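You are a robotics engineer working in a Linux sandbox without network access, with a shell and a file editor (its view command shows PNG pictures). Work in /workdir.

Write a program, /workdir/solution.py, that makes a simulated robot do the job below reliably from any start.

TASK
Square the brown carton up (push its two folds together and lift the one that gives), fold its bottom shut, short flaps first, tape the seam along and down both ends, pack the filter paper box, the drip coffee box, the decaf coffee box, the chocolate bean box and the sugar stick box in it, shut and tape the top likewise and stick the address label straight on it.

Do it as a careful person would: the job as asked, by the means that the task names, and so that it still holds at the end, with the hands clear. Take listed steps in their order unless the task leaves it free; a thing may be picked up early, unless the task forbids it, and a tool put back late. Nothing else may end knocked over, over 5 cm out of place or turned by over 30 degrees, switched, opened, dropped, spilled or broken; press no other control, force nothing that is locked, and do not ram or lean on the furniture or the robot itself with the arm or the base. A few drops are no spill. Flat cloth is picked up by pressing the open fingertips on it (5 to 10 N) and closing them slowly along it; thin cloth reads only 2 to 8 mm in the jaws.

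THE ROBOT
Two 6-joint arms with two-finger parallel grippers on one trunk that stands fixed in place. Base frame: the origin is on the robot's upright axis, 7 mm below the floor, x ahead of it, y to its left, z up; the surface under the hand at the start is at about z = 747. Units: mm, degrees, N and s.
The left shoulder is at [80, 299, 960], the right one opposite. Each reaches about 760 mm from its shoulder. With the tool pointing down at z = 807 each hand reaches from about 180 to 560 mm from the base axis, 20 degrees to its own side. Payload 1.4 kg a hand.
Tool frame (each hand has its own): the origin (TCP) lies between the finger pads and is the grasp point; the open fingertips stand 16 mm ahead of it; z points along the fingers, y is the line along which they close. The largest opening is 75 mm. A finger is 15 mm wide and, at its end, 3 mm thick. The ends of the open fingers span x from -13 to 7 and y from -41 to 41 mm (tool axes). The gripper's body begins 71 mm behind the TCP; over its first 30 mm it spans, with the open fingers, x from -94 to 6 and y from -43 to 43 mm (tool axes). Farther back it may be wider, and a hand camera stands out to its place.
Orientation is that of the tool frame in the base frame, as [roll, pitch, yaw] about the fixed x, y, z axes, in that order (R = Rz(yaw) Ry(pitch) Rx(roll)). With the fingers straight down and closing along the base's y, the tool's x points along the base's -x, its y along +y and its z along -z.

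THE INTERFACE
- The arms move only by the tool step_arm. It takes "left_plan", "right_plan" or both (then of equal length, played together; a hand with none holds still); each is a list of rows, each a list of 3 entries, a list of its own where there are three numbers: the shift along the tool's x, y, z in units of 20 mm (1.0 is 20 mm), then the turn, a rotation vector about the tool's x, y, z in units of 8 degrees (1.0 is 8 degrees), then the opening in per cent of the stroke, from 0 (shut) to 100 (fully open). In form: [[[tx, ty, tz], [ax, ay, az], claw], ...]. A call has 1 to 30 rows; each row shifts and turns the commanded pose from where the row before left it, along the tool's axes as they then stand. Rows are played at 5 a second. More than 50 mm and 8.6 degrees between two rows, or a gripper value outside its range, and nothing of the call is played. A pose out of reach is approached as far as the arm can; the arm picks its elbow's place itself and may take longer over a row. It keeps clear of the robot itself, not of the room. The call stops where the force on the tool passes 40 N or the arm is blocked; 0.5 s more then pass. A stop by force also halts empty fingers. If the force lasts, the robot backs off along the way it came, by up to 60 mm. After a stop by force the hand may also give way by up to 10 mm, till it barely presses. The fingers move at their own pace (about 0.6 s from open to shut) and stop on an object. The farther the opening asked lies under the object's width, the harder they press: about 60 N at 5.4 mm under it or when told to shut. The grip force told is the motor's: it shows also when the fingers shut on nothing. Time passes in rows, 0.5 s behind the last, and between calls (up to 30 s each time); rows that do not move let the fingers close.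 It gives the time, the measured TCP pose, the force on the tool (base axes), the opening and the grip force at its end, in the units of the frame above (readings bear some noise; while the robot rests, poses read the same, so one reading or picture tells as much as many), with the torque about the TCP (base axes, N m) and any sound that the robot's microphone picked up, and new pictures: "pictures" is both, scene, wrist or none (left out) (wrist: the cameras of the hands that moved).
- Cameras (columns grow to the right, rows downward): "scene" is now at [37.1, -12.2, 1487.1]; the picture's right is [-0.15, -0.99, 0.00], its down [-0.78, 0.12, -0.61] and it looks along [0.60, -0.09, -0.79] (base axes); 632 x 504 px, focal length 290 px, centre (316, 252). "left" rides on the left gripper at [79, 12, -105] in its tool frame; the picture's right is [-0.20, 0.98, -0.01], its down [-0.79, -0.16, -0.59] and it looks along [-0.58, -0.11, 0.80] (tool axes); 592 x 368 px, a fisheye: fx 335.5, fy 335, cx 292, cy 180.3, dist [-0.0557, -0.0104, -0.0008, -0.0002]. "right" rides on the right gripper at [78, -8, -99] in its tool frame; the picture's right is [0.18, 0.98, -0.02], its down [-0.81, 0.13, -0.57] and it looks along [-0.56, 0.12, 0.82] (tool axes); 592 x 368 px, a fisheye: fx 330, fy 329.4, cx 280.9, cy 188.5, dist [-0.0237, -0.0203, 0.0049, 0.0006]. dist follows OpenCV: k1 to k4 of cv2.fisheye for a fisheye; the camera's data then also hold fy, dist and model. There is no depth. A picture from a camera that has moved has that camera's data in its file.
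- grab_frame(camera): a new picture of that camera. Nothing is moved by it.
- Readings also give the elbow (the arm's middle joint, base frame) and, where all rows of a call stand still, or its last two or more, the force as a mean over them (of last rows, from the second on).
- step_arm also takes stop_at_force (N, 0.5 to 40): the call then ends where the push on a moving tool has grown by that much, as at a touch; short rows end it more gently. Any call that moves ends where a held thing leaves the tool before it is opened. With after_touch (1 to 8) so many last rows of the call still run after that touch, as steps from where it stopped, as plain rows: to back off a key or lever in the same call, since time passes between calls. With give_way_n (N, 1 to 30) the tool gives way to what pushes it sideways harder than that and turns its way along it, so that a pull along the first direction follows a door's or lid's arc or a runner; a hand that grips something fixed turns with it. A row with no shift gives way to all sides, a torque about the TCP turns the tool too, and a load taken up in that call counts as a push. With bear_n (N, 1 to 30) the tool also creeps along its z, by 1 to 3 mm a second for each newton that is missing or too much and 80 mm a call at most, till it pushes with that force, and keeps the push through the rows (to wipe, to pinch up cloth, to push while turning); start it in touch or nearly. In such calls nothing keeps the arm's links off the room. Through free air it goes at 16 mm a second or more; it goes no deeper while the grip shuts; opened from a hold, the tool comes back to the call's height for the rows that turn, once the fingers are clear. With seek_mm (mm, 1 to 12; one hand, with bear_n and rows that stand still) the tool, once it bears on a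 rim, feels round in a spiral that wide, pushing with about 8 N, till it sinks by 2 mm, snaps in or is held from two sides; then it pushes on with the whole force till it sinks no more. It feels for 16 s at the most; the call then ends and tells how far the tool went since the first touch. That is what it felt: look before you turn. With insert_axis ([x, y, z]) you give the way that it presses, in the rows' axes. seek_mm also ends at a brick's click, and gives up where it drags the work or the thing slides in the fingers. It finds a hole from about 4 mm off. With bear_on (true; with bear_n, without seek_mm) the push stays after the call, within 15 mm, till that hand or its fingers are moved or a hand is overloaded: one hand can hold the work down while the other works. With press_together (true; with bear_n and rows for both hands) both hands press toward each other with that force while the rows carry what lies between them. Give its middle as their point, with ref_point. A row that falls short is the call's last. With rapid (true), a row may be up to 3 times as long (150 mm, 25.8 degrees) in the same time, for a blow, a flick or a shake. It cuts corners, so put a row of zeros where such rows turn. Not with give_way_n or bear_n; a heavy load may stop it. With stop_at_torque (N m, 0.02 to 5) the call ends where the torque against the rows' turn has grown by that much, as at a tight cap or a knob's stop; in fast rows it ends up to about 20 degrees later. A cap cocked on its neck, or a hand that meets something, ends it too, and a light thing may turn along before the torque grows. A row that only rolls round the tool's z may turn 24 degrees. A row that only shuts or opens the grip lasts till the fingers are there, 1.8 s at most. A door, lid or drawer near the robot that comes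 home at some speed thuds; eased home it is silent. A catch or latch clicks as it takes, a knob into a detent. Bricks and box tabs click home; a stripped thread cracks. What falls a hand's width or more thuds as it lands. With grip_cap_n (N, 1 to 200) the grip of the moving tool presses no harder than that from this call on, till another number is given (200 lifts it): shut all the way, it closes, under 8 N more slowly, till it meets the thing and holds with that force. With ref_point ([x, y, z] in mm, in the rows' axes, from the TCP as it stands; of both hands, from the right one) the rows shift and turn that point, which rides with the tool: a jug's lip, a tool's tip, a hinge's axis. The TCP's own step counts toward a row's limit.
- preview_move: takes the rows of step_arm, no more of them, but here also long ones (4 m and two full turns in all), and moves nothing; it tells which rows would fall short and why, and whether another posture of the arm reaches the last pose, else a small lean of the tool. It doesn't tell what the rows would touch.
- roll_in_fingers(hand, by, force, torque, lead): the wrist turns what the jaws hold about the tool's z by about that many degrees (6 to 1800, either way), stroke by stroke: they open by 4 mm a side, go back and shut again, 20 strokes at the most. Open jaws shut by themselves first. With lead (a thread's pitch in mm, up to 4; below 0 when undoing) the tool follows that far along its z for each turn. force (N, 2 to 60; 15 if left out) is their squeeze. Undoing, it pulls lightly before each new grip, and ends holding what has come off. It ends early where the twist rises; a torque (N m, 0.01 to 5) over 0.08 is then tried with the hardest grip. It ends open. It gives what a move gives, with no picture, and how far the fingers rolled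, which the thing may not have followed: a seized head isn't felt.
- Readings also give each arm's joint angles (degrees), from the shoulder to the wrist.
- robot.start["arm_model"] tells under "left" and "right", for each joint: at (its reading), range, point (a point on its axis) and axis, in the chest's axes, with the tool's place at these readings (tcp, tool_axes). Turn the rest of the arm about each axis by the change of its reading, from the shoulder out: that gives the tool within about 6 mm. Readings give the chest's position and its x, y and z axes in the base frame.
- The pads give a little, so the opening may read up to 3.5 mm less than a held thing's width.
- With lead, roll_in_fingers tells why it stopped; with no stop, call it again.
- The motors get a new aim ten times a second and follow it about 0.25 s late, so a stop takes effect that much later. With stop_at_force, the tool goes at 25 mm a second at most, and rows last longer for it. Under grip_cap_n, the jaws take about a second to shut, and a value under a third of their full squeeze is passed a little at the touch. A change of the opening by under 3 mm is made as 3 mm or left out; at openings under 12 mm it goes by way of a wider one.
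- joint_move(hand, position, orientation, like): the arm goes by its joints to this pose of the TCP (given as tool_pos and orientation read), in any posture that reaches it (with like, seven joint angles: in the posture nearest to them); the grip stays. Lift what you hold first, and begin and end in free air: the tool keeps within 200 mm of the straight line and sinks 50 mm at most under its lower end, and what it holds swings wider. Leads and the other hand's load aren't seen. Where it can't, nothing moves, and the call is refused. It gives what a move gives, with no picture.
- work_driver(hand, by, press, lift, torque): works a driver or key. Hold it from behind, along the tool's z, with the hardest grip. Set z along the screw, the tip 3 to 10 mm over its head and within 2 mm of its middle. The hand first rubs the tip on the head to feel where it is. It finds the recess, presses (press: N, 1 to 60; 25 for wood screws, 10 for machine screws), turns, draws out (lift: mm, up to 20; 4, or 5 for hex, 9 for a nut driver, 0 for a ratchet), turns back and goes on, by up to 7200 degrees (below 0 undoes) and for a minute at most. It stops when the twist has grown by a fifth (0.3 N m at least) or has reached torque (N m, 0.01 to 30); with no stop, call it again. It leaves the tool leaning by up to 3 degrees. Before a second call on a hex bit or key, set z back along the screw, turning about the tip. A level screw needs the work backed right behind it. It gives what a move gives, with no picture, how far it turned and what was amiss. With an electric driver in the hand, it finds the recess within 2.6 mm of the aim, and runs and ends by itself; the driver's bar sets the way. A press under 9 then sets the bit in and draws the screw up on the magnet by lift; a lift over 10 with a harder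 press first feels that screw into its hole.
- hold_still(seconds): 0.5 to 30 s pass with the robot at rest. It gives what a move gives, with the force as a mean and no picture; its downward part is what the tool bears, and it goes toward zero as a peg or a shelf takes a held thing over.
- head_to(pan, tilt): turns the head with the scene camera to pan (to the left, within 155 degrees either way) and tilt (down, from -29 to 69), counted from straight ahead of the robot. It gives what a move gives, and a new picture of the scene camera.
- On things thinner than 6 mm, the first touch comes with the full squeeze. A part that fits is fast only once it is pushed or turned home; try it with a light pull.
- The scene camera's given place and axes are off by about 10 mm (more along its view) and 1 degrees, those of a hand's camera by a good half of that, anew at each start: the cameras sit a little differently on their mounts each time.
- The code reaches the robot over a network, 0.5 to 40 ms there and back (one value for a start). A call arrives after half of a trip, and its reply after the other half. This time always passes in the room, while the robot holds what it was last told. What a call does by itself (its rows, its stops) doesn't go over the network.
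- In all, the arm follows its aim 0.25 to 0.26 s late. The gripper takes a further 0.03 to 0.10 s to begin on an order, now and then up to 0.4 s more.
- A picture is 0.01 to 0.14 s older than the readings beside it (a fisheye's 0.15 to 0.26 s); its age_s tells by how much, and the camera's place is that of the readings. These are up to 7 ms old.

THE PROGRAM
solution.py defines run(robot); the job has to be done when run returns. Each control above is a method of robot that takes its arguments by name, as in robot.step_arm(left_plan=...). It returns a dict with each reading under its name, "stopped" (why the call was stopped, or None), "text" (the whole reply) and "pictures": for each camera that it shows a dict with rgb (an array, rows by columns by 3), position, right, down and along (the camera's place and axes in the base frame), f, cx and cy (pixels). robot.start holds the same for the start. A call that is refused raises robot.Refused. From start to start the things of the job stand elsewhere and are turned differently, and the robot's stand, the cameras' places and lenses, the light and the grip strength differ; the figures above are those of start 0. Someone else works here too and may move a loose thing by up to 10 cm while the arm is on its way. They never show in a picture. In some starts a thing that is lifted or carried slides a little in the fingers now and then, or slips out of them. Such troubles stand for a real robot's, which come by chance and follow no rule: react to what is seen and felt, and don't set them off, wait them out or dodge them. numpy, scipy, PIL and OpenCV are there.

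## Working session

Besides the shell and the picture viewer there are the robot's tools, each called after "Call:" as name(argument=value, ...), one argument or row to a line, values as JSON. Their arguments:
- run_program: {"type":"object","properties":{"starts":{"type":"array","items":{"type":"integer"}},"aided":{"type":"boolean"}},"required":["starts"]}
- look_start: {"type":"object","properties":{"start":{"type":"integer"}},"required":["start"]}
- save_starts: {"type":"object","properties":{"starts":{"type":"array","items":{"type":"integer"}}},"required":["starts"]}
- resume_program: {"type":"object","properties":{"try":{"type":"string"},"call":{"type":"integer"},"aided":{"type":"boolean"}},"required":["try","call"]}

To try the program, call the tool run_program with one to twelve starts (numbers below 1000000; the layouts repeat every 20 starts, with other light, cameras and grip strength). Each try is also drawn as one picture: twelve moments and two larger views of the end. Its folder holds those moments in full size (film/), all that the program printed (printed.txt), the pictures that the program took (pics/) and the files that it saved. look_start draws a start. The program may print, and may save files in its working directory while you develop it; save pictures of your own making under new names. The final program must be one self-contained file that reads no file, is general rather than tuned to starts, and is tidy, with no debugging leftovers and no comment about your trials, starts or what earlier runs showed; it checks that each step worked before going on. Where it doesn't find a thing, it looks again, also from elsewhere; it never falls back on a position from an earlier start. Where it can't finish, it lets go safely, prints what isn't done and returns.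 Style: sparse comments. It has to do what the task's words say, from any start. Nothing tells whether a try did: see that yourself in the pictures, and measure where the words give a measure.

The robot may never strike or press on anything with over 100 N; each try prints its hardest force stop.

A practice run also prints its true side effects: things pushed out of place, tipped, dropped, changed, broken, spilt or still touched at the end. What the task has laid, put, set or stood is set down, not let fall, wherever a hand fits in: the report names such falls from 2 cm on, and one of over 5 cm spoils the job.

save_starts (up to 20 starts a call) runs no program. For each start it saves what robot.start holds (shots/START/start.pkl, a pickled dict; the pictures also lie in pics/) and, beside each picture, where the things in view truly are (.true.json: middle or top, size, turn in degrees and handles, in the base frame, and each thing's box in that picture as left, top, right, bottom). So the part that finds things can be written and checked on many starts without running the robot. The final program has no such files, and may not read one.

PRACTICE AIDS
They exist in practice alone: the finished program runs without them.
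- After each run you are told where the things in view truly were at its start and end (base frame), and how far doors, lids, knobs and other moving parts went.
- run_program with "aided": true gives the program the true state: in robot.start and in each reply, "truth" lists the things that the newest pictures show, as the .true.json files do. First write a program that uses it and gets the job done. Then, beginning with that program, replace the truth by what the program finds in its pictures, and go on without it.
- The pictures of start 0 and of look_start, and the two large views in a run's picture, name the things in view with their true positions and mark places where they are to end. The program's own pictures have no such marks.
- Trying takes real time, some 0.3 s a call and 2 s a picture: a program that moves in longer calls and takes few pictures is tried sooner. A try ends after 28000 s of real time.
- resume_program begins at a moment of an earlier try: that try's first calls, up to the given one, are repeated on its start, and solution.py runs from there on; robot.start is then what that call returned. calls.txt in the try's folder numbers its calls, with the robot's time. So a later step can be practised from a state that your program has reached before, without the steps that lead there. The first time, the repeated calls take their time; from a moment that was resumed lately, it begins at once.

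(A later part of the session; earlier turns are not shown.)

Call:
run_program(
  starts=[920,921,922,923,924,925,926,927,928,929,930,931],
)

```text
start 920: the program ran to its end; ended at 1524 s after 764 calls; force stops 0; side effects: none; picture: runs/122_start920/film.png
truly, at the start (base frame, mm): brown carton middle [436.0, 54.0, 749.0], turned -94.0 degrees; filter paper box middle [618.0, 102.0, 761.0], turned 123.0 degrees; brown carton inside top [392.0, 57.0, 825.0], turned -94.0 degrees; drip coffee box middle [556.0, 224.0, 767.0], turned -10.0 degrees; decaf coffee box middle [620.0, 367.0, 767.0], turned 90.0 degrees; chocolate bean box middle [439.0, 298.0, 764.0], turned 178.0 degrees; sugar stick box middle [324.0, 360.0, 762.0], turned 8.0 degrees; address label middle [374.0, -428.0, 822.0], turned -94.0 degrees; brown carton back bottom flap middle [338.0, -90.0, 758.0], turned to 0.0 degrees (shut 90.0, open 0.0); brown carton back wall middle [427.0, -95.0, 758.0], turned to 178.0 degrees (shut 90.0, open 0.0); brown carton front bottom flap middle [348.0, 60.0, 749.0], turned to 0.0 degrees (shut 90.0, open 0.0); brown carton left bottom flap middle [354.0, 95.0, 755.0], turned to 0.0 degrees (shut 90.0, open 0.0); brown carton back top flap middle [516.0, -101.0, 758.0], turned to 0.0 degrees (shut 90.0, open 0.0); brown carton left wall middle [439.0, 89.0, 755.0], turned to 2.0 degrees (shut 90.0, open 0.0); red tape gun middle [468.0, -283.0, 776.0], turned 6.0 degrees; brown carton front top flap middle [525.0, 49.0, 749.0], turned to 0.0 degrees (shut 90.0, open 0.0)
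truly, at the end (base frame, mm): address label middle [462.0, 97.0, 852.0], turned -4.0 degrees; label feeder middle [407.0, -430.0, 784.0], turned -94.0 degrees; slate coaster middle [440.0, 673.0, 751.0], turned 35.0 degrees; roast sample tin middle [350.0, -766.0, 778.0], turned -94.0 degrees; red tape gun middle [469.0, -279.0, 776.0], turned 8.0 degrees; brown carton left top flap middle [495.0, 177.0, 846.0], turned to 89.9 degrees (shut 90.0, open 0.0); riser knob middle [440.0, -768.0, 756.0], turned -94.0 degrees; roast sample tin middle [345.0, -841.0, 778.0], turned -94.0 degrees
truly, parts that move: brown carton back bottom flap turns from 90 (shut) to 0 (open) degrees: 0 at the start, -1.4 to 90.6 on the way, 90.1 at the end; brown carton back wall turns from 90 (shut) to 0 (open) degrees: 178 at the start, 45 to 178 on the way, 88.9 at the end; brown carton front bottom flap turns from 90 (shut) to 0 (open) degrees: 0 at the start, -4.7 to 90.6 on the way, 90.1 at the end; brown carton left bottom flap turns from 90 (shut) to 0 (open) degrees: 0 at the start, 0 to 164.4 on the way, 89.9 at the end; brown carton back top flap turns from 90 (shut) to 0 (open) degrees: 0 at the start, -0.2 to 90.3 on the way, 90.3 at the end; brown carton left wall turns from 90 (shut) to 0 (open) degrees: 2 at the start, 2 to 104 on the way, 91.1 at the end; brown carton front top flap turns from 90 (shut) to 0 (open) degrees: 0 at the start, -0.5 to 90.3 on the way, 90.2 at the end; brown carton left top flap turns from 90 (shut) to 0 (open) degrees: 0 at the start, 0 to 110.3 on the way, 89.9 at the end
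The carton is packed, taped and labelled.

start 921: the program ran to its end; ended at 1632 s after 821 calls; force stops 0; side effects: none; picture: runs/122_start921/film.png
truly, at the start (base frame, mm): brown carton middle [354.0, 103.0, 741.0], turned -84.0 degrees; filter paper box middle [308.0, 304.0, 753.0], turned 111.0 degrees; brown carton inside top [310.0, 98.0, 818.0], turned -84.0 degrees; drip coffee box middle [225.0, 457.0, 759.0], turned -135.0 degrees; decaf coffee box middle [415.0, 260.0, 759.0], turned 167.0 degrees; chocolate bean box middle [363.0, 435.0, 756.0], turned 42.0 degrees; sugar stick box middle [210.0, 302.0, 754.0], turned -25.0 degrees; address label middle [371.0, -383.0, 814.0], turned -84.0 degrees; brown carton back bottom flap middle [281.0, -55.0, 750.0], turned to 0.0 degrees (shut 90.0, open 0.0); brown carton front bottom flap middle [266.0, 94.0, 741.0], turned to 0.0 degrees (shut 90.0, open 0.0); brown carton left bottom flap middle [266.0, 129.0, 748.0], turned to 0.0 degrees (shut 90.0, open 0.0); brown carton back wall middle [369.0, -46.0, 750.0], turned to 178.0 degrees (shut 90.0, open 0.0); brown carton left wall middle [351.0, 138.0, 748.0], turned to 2.0 degrees (shut 90.0, open 0.0); brown carton back top flap middle [458.0, -38.0, 750.0], turned to 0.0 degrees (shut 90.0, open 0.0); brown carton front top flap middle [443.0, 112.0, 741.0], turned to 0.0 degrees (shut 90.0, open 0.0); brown carton left top flap middle [435.0, 146.0, 748.0], turned to 0.0 degrees (shut 90.0, open 0.0)
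truly, at the end (base frame, mm): address label middle [465.0, 99.0, 845.0], turned -3.0 degrees; label feeder middle [404.0, -380.0, 777.0], turned -84.0 degrees; roast sample tin middle [402.0, -721.0, 770.0], turned -84.0 degrees; slate coaster middle [331.0, 737.0, 743.0], turned -48.0 degrees; red tape gun middle [432.0, -227.0, 768.0], turned 5.0 degrees; roast sample tin middle [409.0, -795.0, 770.0], turned -84.0 degrees; riser knob middle [491.0, -708.0, 748.0], turned -84.0 degrees; brown carton left top flap middle [490.0, 178.0, 838.0], turned to 90.0 degrees (shut 90.0, open 0.0)
truly, parts that move: brown carton back bottom flap turns from 90 (shut) to 0 (open) degrees: 0 at the start, -1.4 to 90.6 on the way, 90.1 at the end; brown carton front bottom flap turns from 90 (shut) to 0 (open) degrees: 0 at the start, -4.1 to 90.6 on the way, 90.1 at the end; brown carton left bottom flap turns from 90 (shut) to 0 (open) degrees: 0 at the start, 0 to 165.3 on the way, 89.9 at the end; brown carton back wall turns from 90 (shut) to 0 (open) degrees: 178 at the start, 45 to 178 on the way, 88.8 at the end; brown carton left wall turns from 90 (shut) to 0 (open) degrees: 2 at the start, 2 to 108 on the way, 91.2 at the end; brown carton back top flap turns from 90 (shut) to 0 (open) degrees: 0 at the start, -1.5 to 90.3 on the way, 90.3 at the end; brown carton front top flap turns from 90 (shut) to 0 (open) degrees: 0 at the start, -0.5 to 90.3 on the way, 90.2 at the end; brown carton left top flap turns from 90 (shut) to 0 (open) degrees: 0 at the start, 0 to 109.5 on the way, 90 at the end
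Trouble: stopped in row 7 (right hand): the held thing left the tool; the commanded pose is now the measured one.
The carton is packed, taped and labelled.

start 922: the program ran to its end; ended at 1606 s after 805 calls; force stops 0; side effects: none; picture: runs/122_start922/film.png
truly, at the start (base frame, mm): brown carton middle [474.0, 69.0, 738.0], turned -86.0 degrees; filter paper box middle [576.0, 374.0, 750.0], turned -96.0 degrees; brown carton inside top [429.0, 66.0, 815.0], turned -86.0 degrees; drip coffee box middle [398.0, 393.0, 756.0], turned 10.0 degrees; decaf coffee box middle [638.0, 207.0, 756.0], turned 67.0 degrees; chocolate bean box middle [309.0, 209.0, 753.0], turned 112.0 degrees; sugar stick box middle [455.0, 257.0, 751.0], turned 112.0 degrees; address label middle [472.0, -417.0, 812.0], turned -86.0 degrees; brown carton back bottom flap middle [394.0, -86.0, 747.0], turned to 0.0 degrees (shut 90.0, open 0.0); brown carton front bottom flap middle [385.0, 63.0, 738.0], turned to 0.0 degrees (shut 90.0, open 0.0); brown carton left bottom flap middle [387.0, 98.0, 745.0], turned to 0.0 degrees (shut 90.0, open 0.0); brown carton back wall middle [483.0, -81.0, 747.0], turned to 178.0 degrees (shut 90.0, open 0.0); brown carton left wall middle [471.0, 104.0, 745.0], turned to 2.0 degrees (shut 90.0, open 0.0); brown carton left top flap middle [556.0, 109.0, 745.0], turned to 0.0 degrees (shut 90.0, open 0.0); brown carton back top flap middle [571.0, -76.0, 747.0], turned to 0.0 degrees (shut 90.0, open 0.0); brown carton front top flap middle [562.0, 74.0, 738.0], turned to 0.0 degrees (shut 90.0, open 0.0)
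truly, at the end (base frame, mm): address label middle [460.0, 100.0, 841.0], turned -3.0 degrees; label feeder middle [504.0, -415.0, 774.0], turned -86.0 degrees; slate coaster middle [390.0, 739.0, 740.0], turned -12.0 degrees; roast sample tin middle [489.0, -756.0, 767.0], turned -86.0 degrees
truly, parts that move: brown carton back bottom flap turns from 90 (shut) to 0 (open) degrees: 0 at the start, -1.5 to 90.6 on the way, 90 at the end; brown carton front bottom flap turns from 90 (shut) to 0 (open) degrees: 0 at the start, -1.3 to 90.6 on the way, 90 at the end; brown carton left bottom flap turns from 90 (shut) to 0 (open) degrees: 0 at the start, -0.1 to 162.2 on the way, 89.9 at the end; brown carton back wall turns from 90 (shut) to 0 (open) degrees: 178 at the start, 45 to 178 on the way, 88.9 at the end; brown carton left wall turns from 90 (shut) to 0 (open) degrees: 2 at the start, 2 to 135 on the way, 91.1 at the end; brown carton left top flap turns from 90 (shut) to 0 (open) degrees: 0 at the start, 0 to 110.8 on the way, 90 at the end; brown carton back top flap turns from 90 (shut) to 0 (open) degrees: 0 at the start, 0 to 90.3 on the way, 90.2 at the end; brown carton front top flap turns from 90 (shut) to 0 (open) degrees: 0 at the start, -0.4 to 90.3 on the way, 90.2 at the end
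Trouble: stopped in row 5 (left hand): the held thing left the tool; the commanded pose is now the measured one.
The carton is packed, taped and labelled.

start 923: the program ran to its end; ended at 1546 s after 779 calls; force stops 0; side effects: none; picture: runs/122_start923/film.png
truly, at the start (base frame, mm): filter paper box middle [717.0, 393.0, 761.0], turned -115.0 degrees; brown carton inside top [426.0, 255.0, 826.0], turned -113.0 degrees; drip coffee box middle [608.0, 492.0, 767.0], turned 43.0 degrees; decaf coffee box middle [312.0, 315.0, 767.0], turned -85.0 degrees; chocolate bean box middle [344.0, 473.0, 764.0], turned 62.0 degrees; sugar stick box middle [660.0, 115.0, 762.0], turned 47.0 degrees; address label middle [539.0, -366.0, 822.0], turned -76.0 degrees; brown carton left bottom flap middle [403.0, 303.0, 755.0], turned to 0.0 degrees (shut 90.0, open 0.0); brown carton front bottom flap middle [386.0, 272.0, 749.0], turned to 0.0 degrees (shut 90.0, open 0.0); brown carton back bottom flap middle [326.0, 135.0, 758.0], turned to 0.0 degrees (shut 90.0, open 0.0); brown carton left wall middle [481.0, 269.0, 755.0], turned to 2.0 degrees (shut 90.0, open 0.0); red tape gun middle [467.0, -182.0, 776.0], turned -4.0 degrees; label feeder middle [571.0, -358.0, 785.0], turned -76.0 degrees; brown carton right bottom flap middle [316.0, 101.0, 751.0], turned to -0.0 degrees (shut 90.0, open 0.0); brown carton back wall middle [408.0, 99.0, 758.0], turned to 178.0 degrees (shut 90.0, open 0.0); brown carton left top flap middle [559.0, 236.0, 755.0], turned to 0.0 degrees (shut 90.0, open 0.0)
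truly, at the end (base frame, mm): address label middle [458.0, 98.0, 852.0], turned -3.0 degrees; roast sample tin middle [475.0, -684.0, 778.0], turned -87.0 degrees; label feeder middle [571.0, -358.0, 785.0], turned -76.0 degrees; roast sample tin middle [479.0, -759.0, 778.0], turned -87.0 degrees; brown carton left top flap middle [488.0, 177.0, 846.0], turned to 89.9 degrees (shut 90.0, open 0.0)
truly, parts that move: brown carton left bottom flap turns from 90 (shut) to 0 (open) degrees: 0 at the start, 0 to 166.4 on the way, 89.9 at the end; brown carton front bottom flap turns from 90 (shut) to 0 (open) degrees: 0 at the start, -3.9 to 90.6 on the way, 90.1 at the end; brown carton back bottom flap turns from 90 (shut) to 0 (open) degrees: 0 at the start, -1.4 to 90.6 on the way, 90.1 at the end; brown carton left wall turns from 90 (shut) to 0 (open) degrees: 2 at the start, 2 to 133.6 on the way, 92.4 at the end; brown carton right bottom flap turns from 90 (shut) to 0 (open) degrees: -0 at the start, -0 to 169.2 on the way, 89.8 at the end; brown carton back wall turns from 90 (shut) to 0 (open) degrees: 178 at the start, 46.4 to 178 on the way, 88.8 at the end; brown carton left top flap turns from 90 (shut) to 0 (open) degrees: 0 at the start, 0 to 109.6 on the way, 89.9 at the end; brown carton right wall turns from 90 (shut) to 0 (open) degrees: 2 at the start, 2 to 133.6 on the way, 91.2 at the end
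Trouble: stopped in row 4 (left hand): the held thing left the tool; the commanded pose is now the measured one.
The carton is packed, taped and labelled.

start 924: the program ran to its end; ended at 883 s after 473 calls; force stops 0; side effects: none; picture: runs/122_start924/film.png
truly, at the start (base frame, mm): brown carton middle [342.0, 140.0, 744.0], turned -76.0 degrees; filter paper box middle [582.0, 485.0, 757.0], turned -145.0 degrees; brown carton inside top [298.0, 130.0, 821.0], turned -76.0 degrees; drip coffee box middle [590.0, 333.0, 763.0], turned 47.0 degrees; decaf coffee box middle [332.0, 370.0, 763.0], turned 13.0 degrees; chocolate bean box middle [457.0, 396.0, 760.0], turned -18.0 degrees; sugar stick box middle [462.0, 328.0, 758.0], turned 176.0 degrees; address label middle [307.0, -377.0, 818.0], turned -80.0 degrees; brown carton back bottom flap middle [291.0, -27.0, 754.0], turned to 0.0 degrees (shut 90.0, open 0.0); brown carton back wall middle [378.0, -5.0, 754.0], turned to 178.0 degrees (shut 90.0, open 0.0); brown carton front bottom flap middle [255.0, 119.0, 744.0], turned to 0.0 degrees (shut 90.0, open 0.0); brown carton left bottom flap middle [251.0, 154.0, 751.0], turned to 0.0 degrees (shut 90.0, open 0.0); brown carton left wall middle [333.0, 174.0, 751.0], turned to 2.0 degrees (shut 90.0, open 0.0); brown carton back top flap middle [464.0, 16.0, 754.0], turned to 0.0 degrees (shut 90.0, open 0.0); brown carton front top flap middle [428.0, 162.0, 744.0], turned to 0.0 degrees (shut 90.0, open 0.0); brown carton left top flap middle [416.0, 195.0, 751.0], turned to 0.0 degrees (shut 90.0, open 0.0)
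truly, at the end (base frame, mm): filter paper box middle [582.0, 485.0, 757.0], turned -145.0 degrees; brown carton inside top [349.0, 172.0, 821.0], turned -81.0 degrees; drip coffee box middle [345.0, 412.0, 763.0], turned 19.0 degrees; decaf coffee box middle [455.0, 481.0, 763.0], turned -6.0 degrees; chocolate bean box middle [457.0, 396.0, 760.0], turned -18.0 degrees; sugar stick box middle [533.0, 562.0, 758.0], turned -174.0 degrees; address label middle [307.0, -377.0, 818.0], turned -80.0 degrees; label feeder middle [339.0, -372.0, 780.0], turned -80.0 degrees; roast sample tin middle [418.0, -685.0, 774.0], turned -89.0 degrees; brown carton left bottom flap middle [304.0, 201.0, 751.0], turned to 0.3 degrees (shut 90.0, open 0.0); brown carton left wall middle [388.0, 214.0, 751.0], turned to 2.0 degrees (shut 90.0, open 0.0); roast sample tin middle [419.0, -760.0, 774.0], turned -89.0 degrees; brown carton front bottom flap middle [306.0, 166.0, 744.0], turned to 0.0 degrees (shut 90.0, open 0.0); slate coaster middle [412.0, 759.0, 747.0], turned -38.0 degrees; riser knob middle [507.0, -679.0, 752.0], turned -89.0 degrees; brown carton left top flap middle [472.0, 227.0, 751.0], turned to 0.3 degrees (shut 90.0, open 0.0)
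truly, parts that move: brown carton back bottom flap turns from 90 (shut) to 0 (open) degrees: 0 at the start, 0 to 0.5 on the way, 0.5 at the end; brown carton back wall turns from 90 (shut) to 0 (open) degrees: 178 at the start, 177.9 to 178 on the way, 178 at the end; brown carton front bottom flap turns from 90 (shut) to 0 (open) degrees: 0 at the start, 0 to 0 on the way, 0 at the end; brown carton left bottom flap turns from 90 (shut) to 0 (open) degrees: 0 at the start, 0 to 0.3 on the way, 0.3 at the end; brown carton left wall turns from 90 (shut) to 0 (open) degrees: 2 at the start, 2 to 2.1 on the way, 2 at the end; brown carton back top flap turns from 90 (shut) to 0 (open) degrees: 0 at the start, 0 to 0.5 on the way, 0.5 at the end; brown carton front top flap turns from 90 (shut) to 0 (open) degrees: 0 at the start, 0 to 0 on the way, 0 at the end; brown carton left top flap turns from 90 (shut) to 0 (open) degrees: 0 at the start, 0 to 0.3 on the way, 0.3 at the end
Trouble: the sugar stick box is not where it was.
Trouble: the left hand missed the sugar stick box.
Trouble: stopped in row 5 (left hand): the held thing left the tool; the commanded pose is now the measured one.
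Trouble: the carton does not stay open.
Trouble: stopped in row 10 (right hand): the arm was blocked (hand on something outside); the commanded pose is now the measured one.
Trouble: stopped in row 10 (right hand): the arm was blocked (hand on something outside); the commanded pose is now the measured one.
Trouble: stopped in row 10 (right hand): the arm was blocked; the commanded pose is now the measured one.
Trouble: stopped in row 10 (right hand): the arm was blocked (hand on something outside); the commanded pose is now the measured one.
Trouble: stopped in row 10 (left hand): the arm was blocked (hand on something outside); the commanded pose is now the measured one.
Trouble: stopped in row 10 (left hand): the arm was blocked (hand on something outside); the commanded pose is now the measured one.
Trouble: the carton does not stay open.
Trouble: stopped in row 10 (left hand): the arm was blocked (hand on something outside); the commanded pose is now the measured one.
Not done: square the carton, turn its bottom up, fold the bottom, tape the bottom, turn it top up, pack the boxes, fold the top, tape the top, stick the label on.

start 925: the program ran to its end; ended at 1682 s after 818 calls; force stops 0; side effects: none; picture: runs/122_start925/film.png
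truly, at the start (base frame, mm): brown carton middle [448.0, -3.0, 736.0], turned -103.0 degrees; filter paper box middle [717.0, 216.0, 749.0], turned 69.0 degrees; brown carton inside top [405.0, 7.0, 813.0], turned -103.0 degrees; drip coffee box middle [381.0, 185.0, 755.0], turned -86.0 degrees; decaf coffee box middle [511.0, 231.0, 755.0], turned 34.0 degrees; chocolate bean box middle [672.0, 30.0, 752.0], turned 59.0 degrees; sugar stick box middle [629.0, -82.0, 750.0], turned 164.0 degrees; address label middle [453.0, -534.0, 810.0], turned -120.0 degrees; brown carton back bottom flap middle [329.0, -130.0, 746.0], turned to 0.0 degrees (shut 90.0, open 0.0); brown carton back wall middle [415.0, -149.0, 746.0], turned to 178.0 degrees (shut 90.0, open 0.0); brown carton back top flap middle [502.0, -169.0, 746.0], turned to 0.0 degrees (shut 90.0, open 0.0); brown carton front bottom flap middle [362.0, 16.0, 736.0], turned to 0.0 degrees (shut 90.0, open 0.0); brown carton left bottom flap middle [373.0, 50.0, 743.0], turned to 0.0 degrees (shut 90.0, open 0.0); red tape gun middle [486.0, -361.0, 764.0], turned -12.0 degrees; brown carton left wall middle [456.0, 31.0, 743.0], turned to 2.0 degrees (shut 90.0, open 0.0); brown carton front top flap middle [535.0, -23.0, 736.0], turned to 0.0 degrees (shut 90.0, open 0.0)
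truly, at the end (base frame, mm): address label middle [461.0, 94.0, 840.0], turned -6.0 degrees; label feeder middle [481.0, -551.0, 772.0], turned -120.0 degrees; red tape gun middle [488.0, -359.0, 764.0], turned -11.0 degrees; roast sample tin middle [328.0, -820.0, 766.0], turned -97.0 degrees; slate coaster middle [509.0, 678.0, 739.0], turned -33.0 degrees; brown carton left top flap middle [496.0, 173.0, 834.0], turned to 90.0 degrees (shut 90.0, open 0.0)
truly, parts that move: brown carton back bottom flap turns from 90 (shut) to 0 (open) degrees: 0 at the start, -1.5 to 90.6 on the way, 90.1 at the end; brown carton back wall turns from 90 (shut) to 0 (open) degrees: 178 at the start, 45 to 178 on the way, 88.9 at the end; brown carton back top flap turns from 90 (shut) to 0 (open) degrees: 0 at the start, 0 to 90.3 on the way, 90.3 at the end; brown carton front bottom flap turns from 90 (shut) to 0 (open) degrees: 0 at the start, -5.9 to 90.6 on the way, 90.1 at the end; brown carton left bottom flap turns from 90 (shut) to 0 (open) degrees: 0 at the start, 0 to 163.1 on the way, 89.9 at the end; brown carton left wall turns from 90 (shut) to 0 (open) degrees: 2 at the start, 2 to 135 on the way, 92.3 at the end; brown carton front top flap turns from 90 (shut) to 0 (open) degrees: 0 at the start, -0.3 to 90.3 on the way, 90.2 at the end; brown carton left top flap turns from 90 (shut) to 0 (open) degrees: 0 at the start, 0 to 110.4 on the way, 90 at the end
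Trouble: stopped in row 5 (left hand): the held thing left the tool; the commanded pose is now the measured one.
The carton is packed, taped and labelled.

start 926: the program ran to its end; ended at 1558 s after 763 calls; force stops 0; side effects: none; picture: runs/122_start926/film.png
truly, at the start (base frame, mm): filter paper box middle [714.0, 453.0, 747.0], turned 68.0 degrees; brown carton inside top [423.0, 169.0, 811.0], turned -81.0 degrees; drip coffee box middle [353.0, 403.0, 753.0], turned 71.0 degrees; decaf coffee box middle [588.0, 429.0, 753.0], turned 80.0 degrees; chocolate bean box middle [659.0, 97.0, 750.0], turned -75.0 degrees; sugar stick box middle [469.0, 498.0, 748.0], turned -88.0 degrees; address label middle [425.0, -294.0, 808.0], turned -118.0 degrees; label feeder middle [455.0, -309.0, 770.0], turned -118.0 degrees; roast sample tin middle [429.0, -624.0, 764.0], turned -91.0 degrees; red tape gun middle [499.0, -134.0, 762.0], turned -10.0 degrees; riser knob middle [519.0, -621.0, 742.0], turned -91.0 degrees; roast sample tin middle [428.0, -699.0, 764.0], turned -91.0 degrees; brown carton right bottom flap middle [410.0, -20.0, 737.0], turned to -0.0 degrees (shut 90.0, open 0.0); riser post middle [604.0, -629.0, 794.0], turned -91.0 degrees; riser knob middle [518.0, -674.0, 742.0], turned -91.0 degrees; brown carton back bottom flap middle [401.0, 14.0, 744.0], turned to 0.0 degrees (shut 90.0, open 0.0)
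truly, at the end (base frame, mm): address label middle [463.0, 99.0, 838.0], turned -2.0 degrees; roast sample tin middle [429.0, -624.0, 764.0], turned -91.0 degrees; label feeder middle [455.0, -309.0, 770.0], turned -118.0 degrees; roast sample tin middle [428.0, -699.0, 764.0], turned -91.0 degrees; riser knob middle [519.0, -621.0, 742.0], turned -91.0 degrees; roast sample tin middle [427.0, -774.0, 764.0], turned -91.0 degrees; brown carton left top flap middle [492.0, 178.0, 832.0], turned to 89.9 degrees (shut 90.0, open 0.0); riser knob middle [518.0, -674.0, 742.0], turned -91.0 degrees
truly, parts that move: brown carton right bottom flap turns from 90 (shut) to 0 (open) degrees: -0 at the start, -0 to 169 on the way, 89.8 at the end; brown carton back bottom flap turns from 90 (shut) to 0 (open) degrees: 0 at the start, -1.4 to 90.6 on the way, 90.1 at the end; brown carton left bottom flap turns from 90 (shut) to 0 (open) degrees: 0 at the start, 0 to 165.9 on the way, 89.9 at the end; brown carton front bottom flap turns from 90 (shut) to 0 (open) degrees: 0 at the start, -4.9 to 90.6 on the way, 90.1 at the end; brown carton left wall turns from 90 (shut) to 0 (open) degrees: 2 at the start, 2 to 135 on the way, 92.4 at the end; brown carton left top flap turns from 90 (shut) to 0 (open) degrees: 0 at the start, 0 to 109.1 on the way, 89.9 at the end; brown carton back wall turns from 90 (shut) to 0 (open) degrees: 178 at the start, 45 to 178 on the way, 88.9 at the end; brown carton front top flap turns from 90 (shut) to 0 (open) degrees: 0 at the start, -0.3 to 90.3 on the way, 90.2 at the end
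The carton is packed, taped and labelled.

start 927: the program ran to its end; ended at 1653 s after 833 calls; force stops 0; side effects: none; picture: runs/122_start927/film.png
truly, at the start (base frame, mm): filter paper box middle [432.0, 443.0, 761.0], turned 11.0 degrees; brown carton inside top [394.0, 94.0, 826.0], turned -117.0 degrees; drip coffee box middle [262.0, 181.0, 767.0], turned 91.0 degrees; decaf coffee box middle [448.0, 301.0, 767.0], turned -42.0 degrees; chocolate bean box middle [318.0, 423.0, 764.0], turned -76.0 degrees; sugar stick box middle [617.0, 412.0, 762.0], turned -6.0 degrees; address label middle [316.0, -454.0, 822.0], turned -100.0 degrees; label feeder middle [348.0, -460.0, 785.0], turned -100.0 degrees; red tape gun middle [456.0, -293.0, 776.0], turned -24.0 degrees; brown carton left bottom flap middle [374.0, 143.0, 755.0], turned to 0.0 degrees (shut 90.0, open 0.0); brown carton front bottom flap middle [354.0, 114.0, 749.0], turned to 0.0 degrees (shut 90.0, open 0.0); brown carton left wall middle [449.0, 104.0, 755.0], turned to 2.0 degrees (shut 90.0, open 0.0); brown carton right top flap middle [424.0, -130.0, 752.0], turned to -0.0 degrees (shut 90.0, open 0.0); brown carton right wall middle [348.0, -91.0, 752.0], turned to 2.0 degrees (shut 90.0, open 0.0); brown carton left top flap middle [525.0, 65.0, 755.0], turned to 0.0 degrees (shut 90.0, open 0.0); brown carton back top flap middle [443.0, -101.0, 758.0], turned to 0.0 degrees (shut 90.0, open 0.0)
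truly, at the end (base frame, mm): address label middle [463.0, 102.0, 852.0], turned -4.0 degrees; label feeder middle [348.0, -460.0, 785.0], turned -100.0 degrees; slate coaster middle [383.0, 688.0, 751.0], turned 25.0 degrees; roast sample tin middle [379.0, -760.0, 778.0], turned -90.0 degrees; red tape gun middle [462.0, -293.0, 776.0], turned -21.0 degrees; brown carton left top flap middle [491.0, 181.0, 846.0], turned to 90.0 degrees (shut 90.0, open 0.0); roast sample tin middle [379.0, -835.0, 778.0], turned -90.0 degrees; riser knob middle [469.0, -756.0, 756.0], turned -90.0 degrees
truly, parts that move: brown carton left bottom flap turns from 90 (shut) to 0 (open) degrees: 0 at the start, 0 to 165.5 on the way, 89.9 at the end; brown carton front bottom flap turns from 90 (shut) to 0 (open) degrees: 0 at the start, -4.8 to 90.6 on the way, 90 at the end; brown carton left wall turns from 90 (shut) to 0 (open) degrees: 2 at the start, 2 to 109.2 on the way, 92.3 at the end; brown carton right top flap turns from 90 (shut) to 0 (open) degrees: -0 at the start, -1.4 to 105.9 on the way, 90 at the end; brown carton right wall turns from 90 (shut) to 0 (open) degrees: 2 at the start, 2 to 135 on the way, 90.9 at the end; brown carton left top flap turns from 90 (shut) to 0 (open) degrees: 0 at the start, 0 to 111.7 on the way, 90 at the end; brown carton back top flap turns from 90 (shut) to 0 (open) degrees: 0 at the start, 0 to 90.3 on the way, 90.3 at the end; brown carton back wall turns from 90 (shut) to 0 (open) degrees: 178 at the start, 45 to 178 on the way, 89.1 at the end
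Trouble: stopped in row 5 (right hand): the held thing left the tool; the commanded pose is now the measured one.
The carton is packed, taped and labelled.

start 928: the program ran to its end; ended at 1854 s after 915 calls; force stops 0; side effects: none; picture: runs/122_start928/film.png
truly, at the start (base frame, mm): filter paper box middle [657.0, -17.0, 761.0], turned 79.0 degrees; brown carton inside top [455.0, 143.0, 825.0], turned -115.0 degrees; drip coffee box middle [442.0, 455.0, 767.0], turned -165.0 degrees; decaf coffee box middle [717.0, 367.0, 767.0], turned -49.0 degrees; chocolate bean box middle [690.0, 193.0, 764.0], turned 107.0 degrees; sugar stick box middle [381.0, 359.0, 762.0], turned 69.0 degrees; address label middle [367.0, -433.0, 822.0], turned -115.0 degrees; label feeder middle [397.0, -447.0, 784.0], turned -115.0 degrees; red tape gun middle [463.0, -267.0, 776.0], turned -16.0 degrees; roast sample tin middle [422.0, -752.0, 778.0], turned -92.0 degrees; slate coaster middle [480.0, 767.0, 751.0], turned -3.0 degrees; brown carton right wall middle [418.0, -44.0, 751.0], turned to 2.0 degrees (shut 90.0, open 0.0); brown carton right top flap middle [496.0, -79.0, 751.0], turned to -0.0 degrees (shut 90.0, open 0.0); brown carton right bottom flap middle [341.0, -8.0, 751.0], turned to -0.0 degrees (shut 90.0, open 0.0); brown carton left bottom flap middle [433.0, 192.0, 755.0], turned to 0.0 degrees (shut 90.0, open 0.0)
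truly, at the end (base frame, mm): address label middle [460.0, 100.0, 851.0], turned -4.0 degrees; label feeder middle [397.0, -447.0, 784.0], turned -115.0 degrees; roast sample tin middle [422.0, -752.0, 778.0], turned -92.0 degrees; red tape gun middle [467.0, -266.0, 776.0], turned -14.0 degrees; brown carton left top flap middle [491.0, 177.0, 846.0], turned to 89.9 degrees (shut 90.0, open 0.0)
truly, parts that move: brown carton right wall turns from 90 (shut) to 0 (open) degrees: 2 at the start, 2 to 131.9 on the way, 91.2 at the end; brown carton right top flap turns from 90 (shut) to 0 (open) degrees: -0 at the start, -0.8 to 105.9 on the way, 89.9 at the end; brown carton right bottom flap turns from 90 (shut) to 0 (open) degrees: -0 at the start, -0 to 169.1 on the way, 89.8 at the end; brown carton left bottom flap turns from 90 (shut) to 0 (open) degrees: 0 at the start, 0 to 166.2 on the way, 89.9 at the end; brown carton front bottom flap turns from 90 (shut) to 0 (open) degrees: 0 at the start, -4.1 to 90.6 on the way, 90.1 at the end; brown carton left wall turns from 90 (shut) to 0 (open) degrees: 2 at the start, 2 to 131.9 on the way, 91.2 at the end; brown carton back bottom flap turns from 90 (shut) to 0 (open) degrees: 0 at the start, -1.4 to 90.6 on the way, 90.1 at the end; brown carton left top flap turns from 90 (shut) to 0 (open) degrees: 0 at the start, 0 to 111.4 on the way, 89.9 at the end
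Trouble: stopped in row 11 (right hand): the held thing left the tool; the commanded pose is now the measured one.
Trouble: stopped in row 12 (left hand): the held thing left the tool; the commanded pose is now the measured one.
The carton is packed, taped and labelled.

start 929: the program ran to its end; ended at 1568 s after 769 calls; force stops 0; side effects: none; picture: runs/122_start929/film.png
truly, at the start (base frame, mm): brown carton middle [366.0, 93.0, 750.0], turned -99.0 degrees; filter paper box middle [404.0, 397.0, 762.0], turned -178.0 degrees; brown carton inside top [322.0, 100.0, 827.0], turned -99.0 degrees; drip coffee box middle [315.0, 480.0, 768.0], turned -75.0 degrees; decaf coffee box middle [260.0, 307.0, 768.0], turned -156.0 degrees; chocolate bean box middle [590.0, 344.0, 765.0], turned 56.0 degrees; sugar stick box middle [449.0, 294.0, 763.0], turned -65.0 degrees; address label middle [419.0, -400.0, 823.0], turned -72.0 degrees; brown carton back bottom flap middle [255.0, -41.0, 759.0], turned to 0.0 degrees (shut 90.0, open 0.0); brown carton back wall middle [342.0, -55.0, 759.0], turned to 178.0 degrees (shut 90.0, open 0.0); brown carton front bottom flap middle [278.0, 107.0, 750.0], turned to 0.0 degrees (shut 90.0, open 0.0); brown carton left bottom flap middle [288.0, 141.0, 756.0], turned to 0.0 degrees (shut 90.0, open 0.0); brown carton left wall middle [372.0, 128.0, 756.0], turned to 2.0 degrees (shut 90.0, open 0.0); brown carton back top flap middle [430.0, -69.0, 759.0], turned to 0.0 degrees (shut 90.0, open 0.0); brown carton front top flap middle [454.0, 79.0, 750.0], turned to 0.0 degrees (shut 90.0, open 0.0); brown carton left top flap middle [455.0, 115.0, 756.0], turned to 0.0 degrees (shut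 90.0, open 0.0)
truly, at the end (base frame, mm): address label middle [458.0, 100.0, 853.0], turned -2.0 degrees; label feeder middle [450.0, -389.0, 786.0], turned -72.0 degrees; roast sample tin middle [408.0, -715.0, 779.0], turned -87.0 degrees; slate coaster middle [313.0, 777.0, 752.0], turned -36.0 degrees; roast sample tin middle [412.0, -790.0, 779.0], turned -87.0 degrees; brown carton left top flap middle [489.0, 179.0, 847.0], turned to 90.0 degrees (shut 90.0, open 0.0); riser knob middle [498.0, -706.0, 757.0], turned -87.0 degrees
truly, parts that move: brown carton back bottom flap turns from 90 (shut) to 0 (open) degrees: 0 at the start, -1.4 to 90.6 on the way, 90.1 at the end; brown carton back wall turns from 90 (shut) to 0 (open) degrees: 178 at the start, 45 to 178 on the way, 89 at the end; brown carton front bottom flap turns from 90 (shut) to 0 (open) degrees: 0 at the start, -4.8 to 90.6 on the way, 90.1 at the end; brown carton left bottom flap turns from 90 (shut) to 0 (open) degrees: 0 at the start, 0 to 165.7 on the way, 90 at the end; brown carton left wall turns from 90 (shut) to 0 (open) degrees: 2 at the start, 2 to 135 on the way, 91 at the end; brown carton back top flap turns from 90 (shut) to 0 (open) degrees: 0 at the start, 0 to 90.3 on the way, 90.3 at the end; brown carton front top flap turns from 90 (shut) to 0 (open) degrees: 0 at the start, -0.4 to 90.3 on the way, 90.2 at the end; brown carton left top flap turns from 90 (shut) to 0 (open) degrees: 0 at the start, 0 to 111.1 on the way, 90 at the end
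The carton is packed, taped and labelled.

start 930: the program ran to its end; ended at 1698 s after 858 calls; force stops 0; side effects: none; picture: runs/122_start930/film.png
truly, at the start (base frame, mm): brown carton middle [391.0, 27.0, 749.0], turned -94.0 degrees; filter paper box middle [277.0, 240.0, 761.0], turned 21.0 degrees; brown carton inside top [347.0, 30.0, 826.0], turned -94.0 degrees; drip coffee box middle [318.0, 398.0, 767.0], turned 101.0 degrees; decaf coffee box middle [520.0, 273.0, 767.0], turned -7.0 degrees; chocolate bean box middle [475.0, 165.0, 764.0], turned -22.0 degrees; sugar stick box middle [514.0, 363.0, 762.0], turned 55.0 degrees; address label middle [320.0, -512.0, 822.0], turned -88.0 degrees; label feeder middle [353.0, -510.0, 785.0], turned -88.0 degrees; red tape gun middle [348.0, -298.0, 776.0], turned -3.0 degrees; brown carton left bottom flap middle [309.0, 68.0, 756.0], turned to 0.0 degrees (shut 90.0, open 0.0); brown carton left wall middle [394.0, 62.0, 756.0], turned to 2.0 degrees (shut 90.0, open 0.0); brown carton front bottom flap middle [303.0, 34.0, 749.0], turned to 0.0 degrees (shut 90.0, open 0.0); brown carton right bottom flap middle [293.0, -151.0, 752.0], turned to -0.0 degrees (shut 90.0, open 0.0); brown carton right wall middle [377.0, -158.0, 752.0], turned to 2.0 degrees (shut 90.0, open 0.0); brown carton left top flap middle [479.0, 55.0, 756.0], turned to 0.0 degrees (shut 90.0, open 0.0)
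truly, at the end (base frame, mm): address label middle [465.0, 101.0, 852.0], turned -5.0 degrees; label feeder middle [353.0, -510.0, 785.0], turned -88.0 degrees; red tape gun middle [372.0, -295.0, 776.0], turned -2.0 degrees; slate coaster middle [395.0, 657.0, 751.0], turned -47.0 degrees; roast sample tin middle [231.0, -794.0, 778.0], turned -96.0 degrees; riser knob middle [321.0, -800.0, 756.0], turned -96.0 degrees; riser post middle [404.0, -816.0, 809.0], turned -96.0 degrees; roast sample tin middle [223.0, -869.0, 778.0], turned -96.0 degrees; brown carton left top flap middle [496.0, 179.0, 846.0], turned to 89.9 degrees (shut 90.0, open 0.0); size sign middle [567.0, 644.0, 782.0], turned -78.0 degrees
truly, parts that move: brown carton left bottom flap turns from 90 (shut) to 0 (open) degrees: 0 at the start, 0 to 166.8 on the way, 90 at the end; brown carton left wall turns from 90 (shut) to 0 (open) degrees: 2 at the start, 2 to 128.2 on the way, 91 at the end; brown carton front bottom flap turns from 90 (shut) to 0 (open) degrees: 0 at the start, -3.2 to 90.6 on the way, 90.1 at the end; brown carton right bottom flap turns from 90 (shut) to 0 (open) degrees: -0 at the start, -0 to 167.6 on the way, 89.8 at the end; brown carton right wall turns from 90 (shut) to 0 (open) degrees: 2 at the start, 2 to 128.2 on the way, 91 at the end; brown carton left top flap turns from 90 (shut) to 0 (open) degrees: 0 at the start, 0 to 109.8 on the way, 89.9 at the end; brown carton back bottom flap turns from 90 (shut) to 0 (open) degrees: 0 at the start, 0 to 90.6 on the way, 90 at the end; brown carton back wall turns from 90 (shut) to 0 (open) degrees: 178 at the start, 51.8 to 178 on the way, 89 at the end
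Trouble: the tape does not take on the carton.
The carton is packed, taped and labelled.

start 931: the program ran to its end; ended at 1631 s after 846 calls; force stops 0; side effects: none; picture: runs/122_start931/film.png
truly, at the start (base frame, mm): brown carton middle [444.0, 29.0, 734.0], turned -73.0 degrees; filter paper box middle [346.0, 245.0, 746.0], turned -111.0 degrees; brown carton inside top [401.0, 16.0, 811.0], turned -73.0 degrees; drip coffee box middle [657.0, 179.0, 752.0], turned -15.0 degrees; decaf coffee box middle [597.0, 368.0, 752.0], turned -159.0 degrees; chocolate bean box middle [488.0, 391.0, 749.0], turned 97.0 degrees; sugar stick box middle [517.0, 215.0, 747.0], turned 179.0 degrees; address label middle [537.0, -470.0, 807.0], turned -102.0 degrees; brown carton back bottom flap middle [403.0, -141.0, 743.0], turned to 0.0 degrees (shut 90.0, open 0.0); brown carton front bottom flap middle [359.0, 3.0, 734.0], turned to 0.0 degrees (shut 90.0, open 0.0); brown carton left bottom flap middle [352.0, 37.0, 741.0], turned to 0.0 degrees (shut 90.0, open 0.0); brown carton back wall middle [488.0, -114.0, 743.0], turned to 178.0 degrees (shut 90.0, open 0.0); brown carton left wall middle [434.0, 62.0, 741.0], turned to 2.0 degrees (shut 90.0, open 0.0); brown carton back top flap middle [573.0, -88.0, 743.0], turned to 0.0 degrees (shut 90.0, open 0.0); brown carton front top flap middle [529.0, 55.0, 734.0], turned to 0.0 degrees (shut 90.0, open 0.0); brown carton left top flap middle [515.0, 87.0, 741.0], turned to 0.0 degrees (shut 90.0, open 0.0)
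truly, at the end (base frame, mm): address label middle [462.0, 100.0, 837.0], turned -2.0 degrees; slate coaster middle [421.0, 711.0, 736.0], turned -52.0 degrees; label feeder middle [570.0, -477.0, 770.0], turned -102.0 degrees; roast sample tin middle [396.0, -780.0, 763.0], turned -92.0 degrees; red tape gun middle [493.0, -290.0, 761.0], turned 5.0 degrees; brown carton left top flap middle [491.0, 180.0, 831.0], turned to 90.0 degrees (shut 90.0, open 0.0)
truly, parts that move: brown carton back bottom flap turns from 90 (shut) to 0 (open) degrees: 0 at the start, -2.2 to 90.6 on the way, 90.1 at the end; brown carton front bottom flap turns from 90 (shut) to 0 (open) degrees: 0 at the start, -5.4 to 90.6 on the way, 90.1 at the end; brown carton left bottom flap turns from 90 (shut) to 0 (open) degrees: 0 at the start, 0 to 162.2 on the way, 89.9 at the end; brown carton back wall turns from 90 (shut) to 0 (open) degrees: 178 at the start, 45 to 178 on the way, 88.9 at the end; brown carton left wall turns from 90 (shut) to 0 (open) degrees: 2 at the start, 2 to 135 on the way, 91.1 at the end; brown carton back top flap turns from 90 (shut) to 0 (open) degrees: 0 at the start, -0.8 to 90.3 on the way, 90.3 at the end; brown carton front top flap turns from 90 (shut) to 0 (open) degrees: 0 at the start, -0.2 to 90.3 on the way, 90.2 at the end; brown carton left top flap turns from 90 (shut) to 0 (open) degrees: 0 at the start, 0 to 111.8 on the way, 90 at the end
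Trouble: the sugar stick box is not where it was.
The carton is packed, taped and labelled.
```

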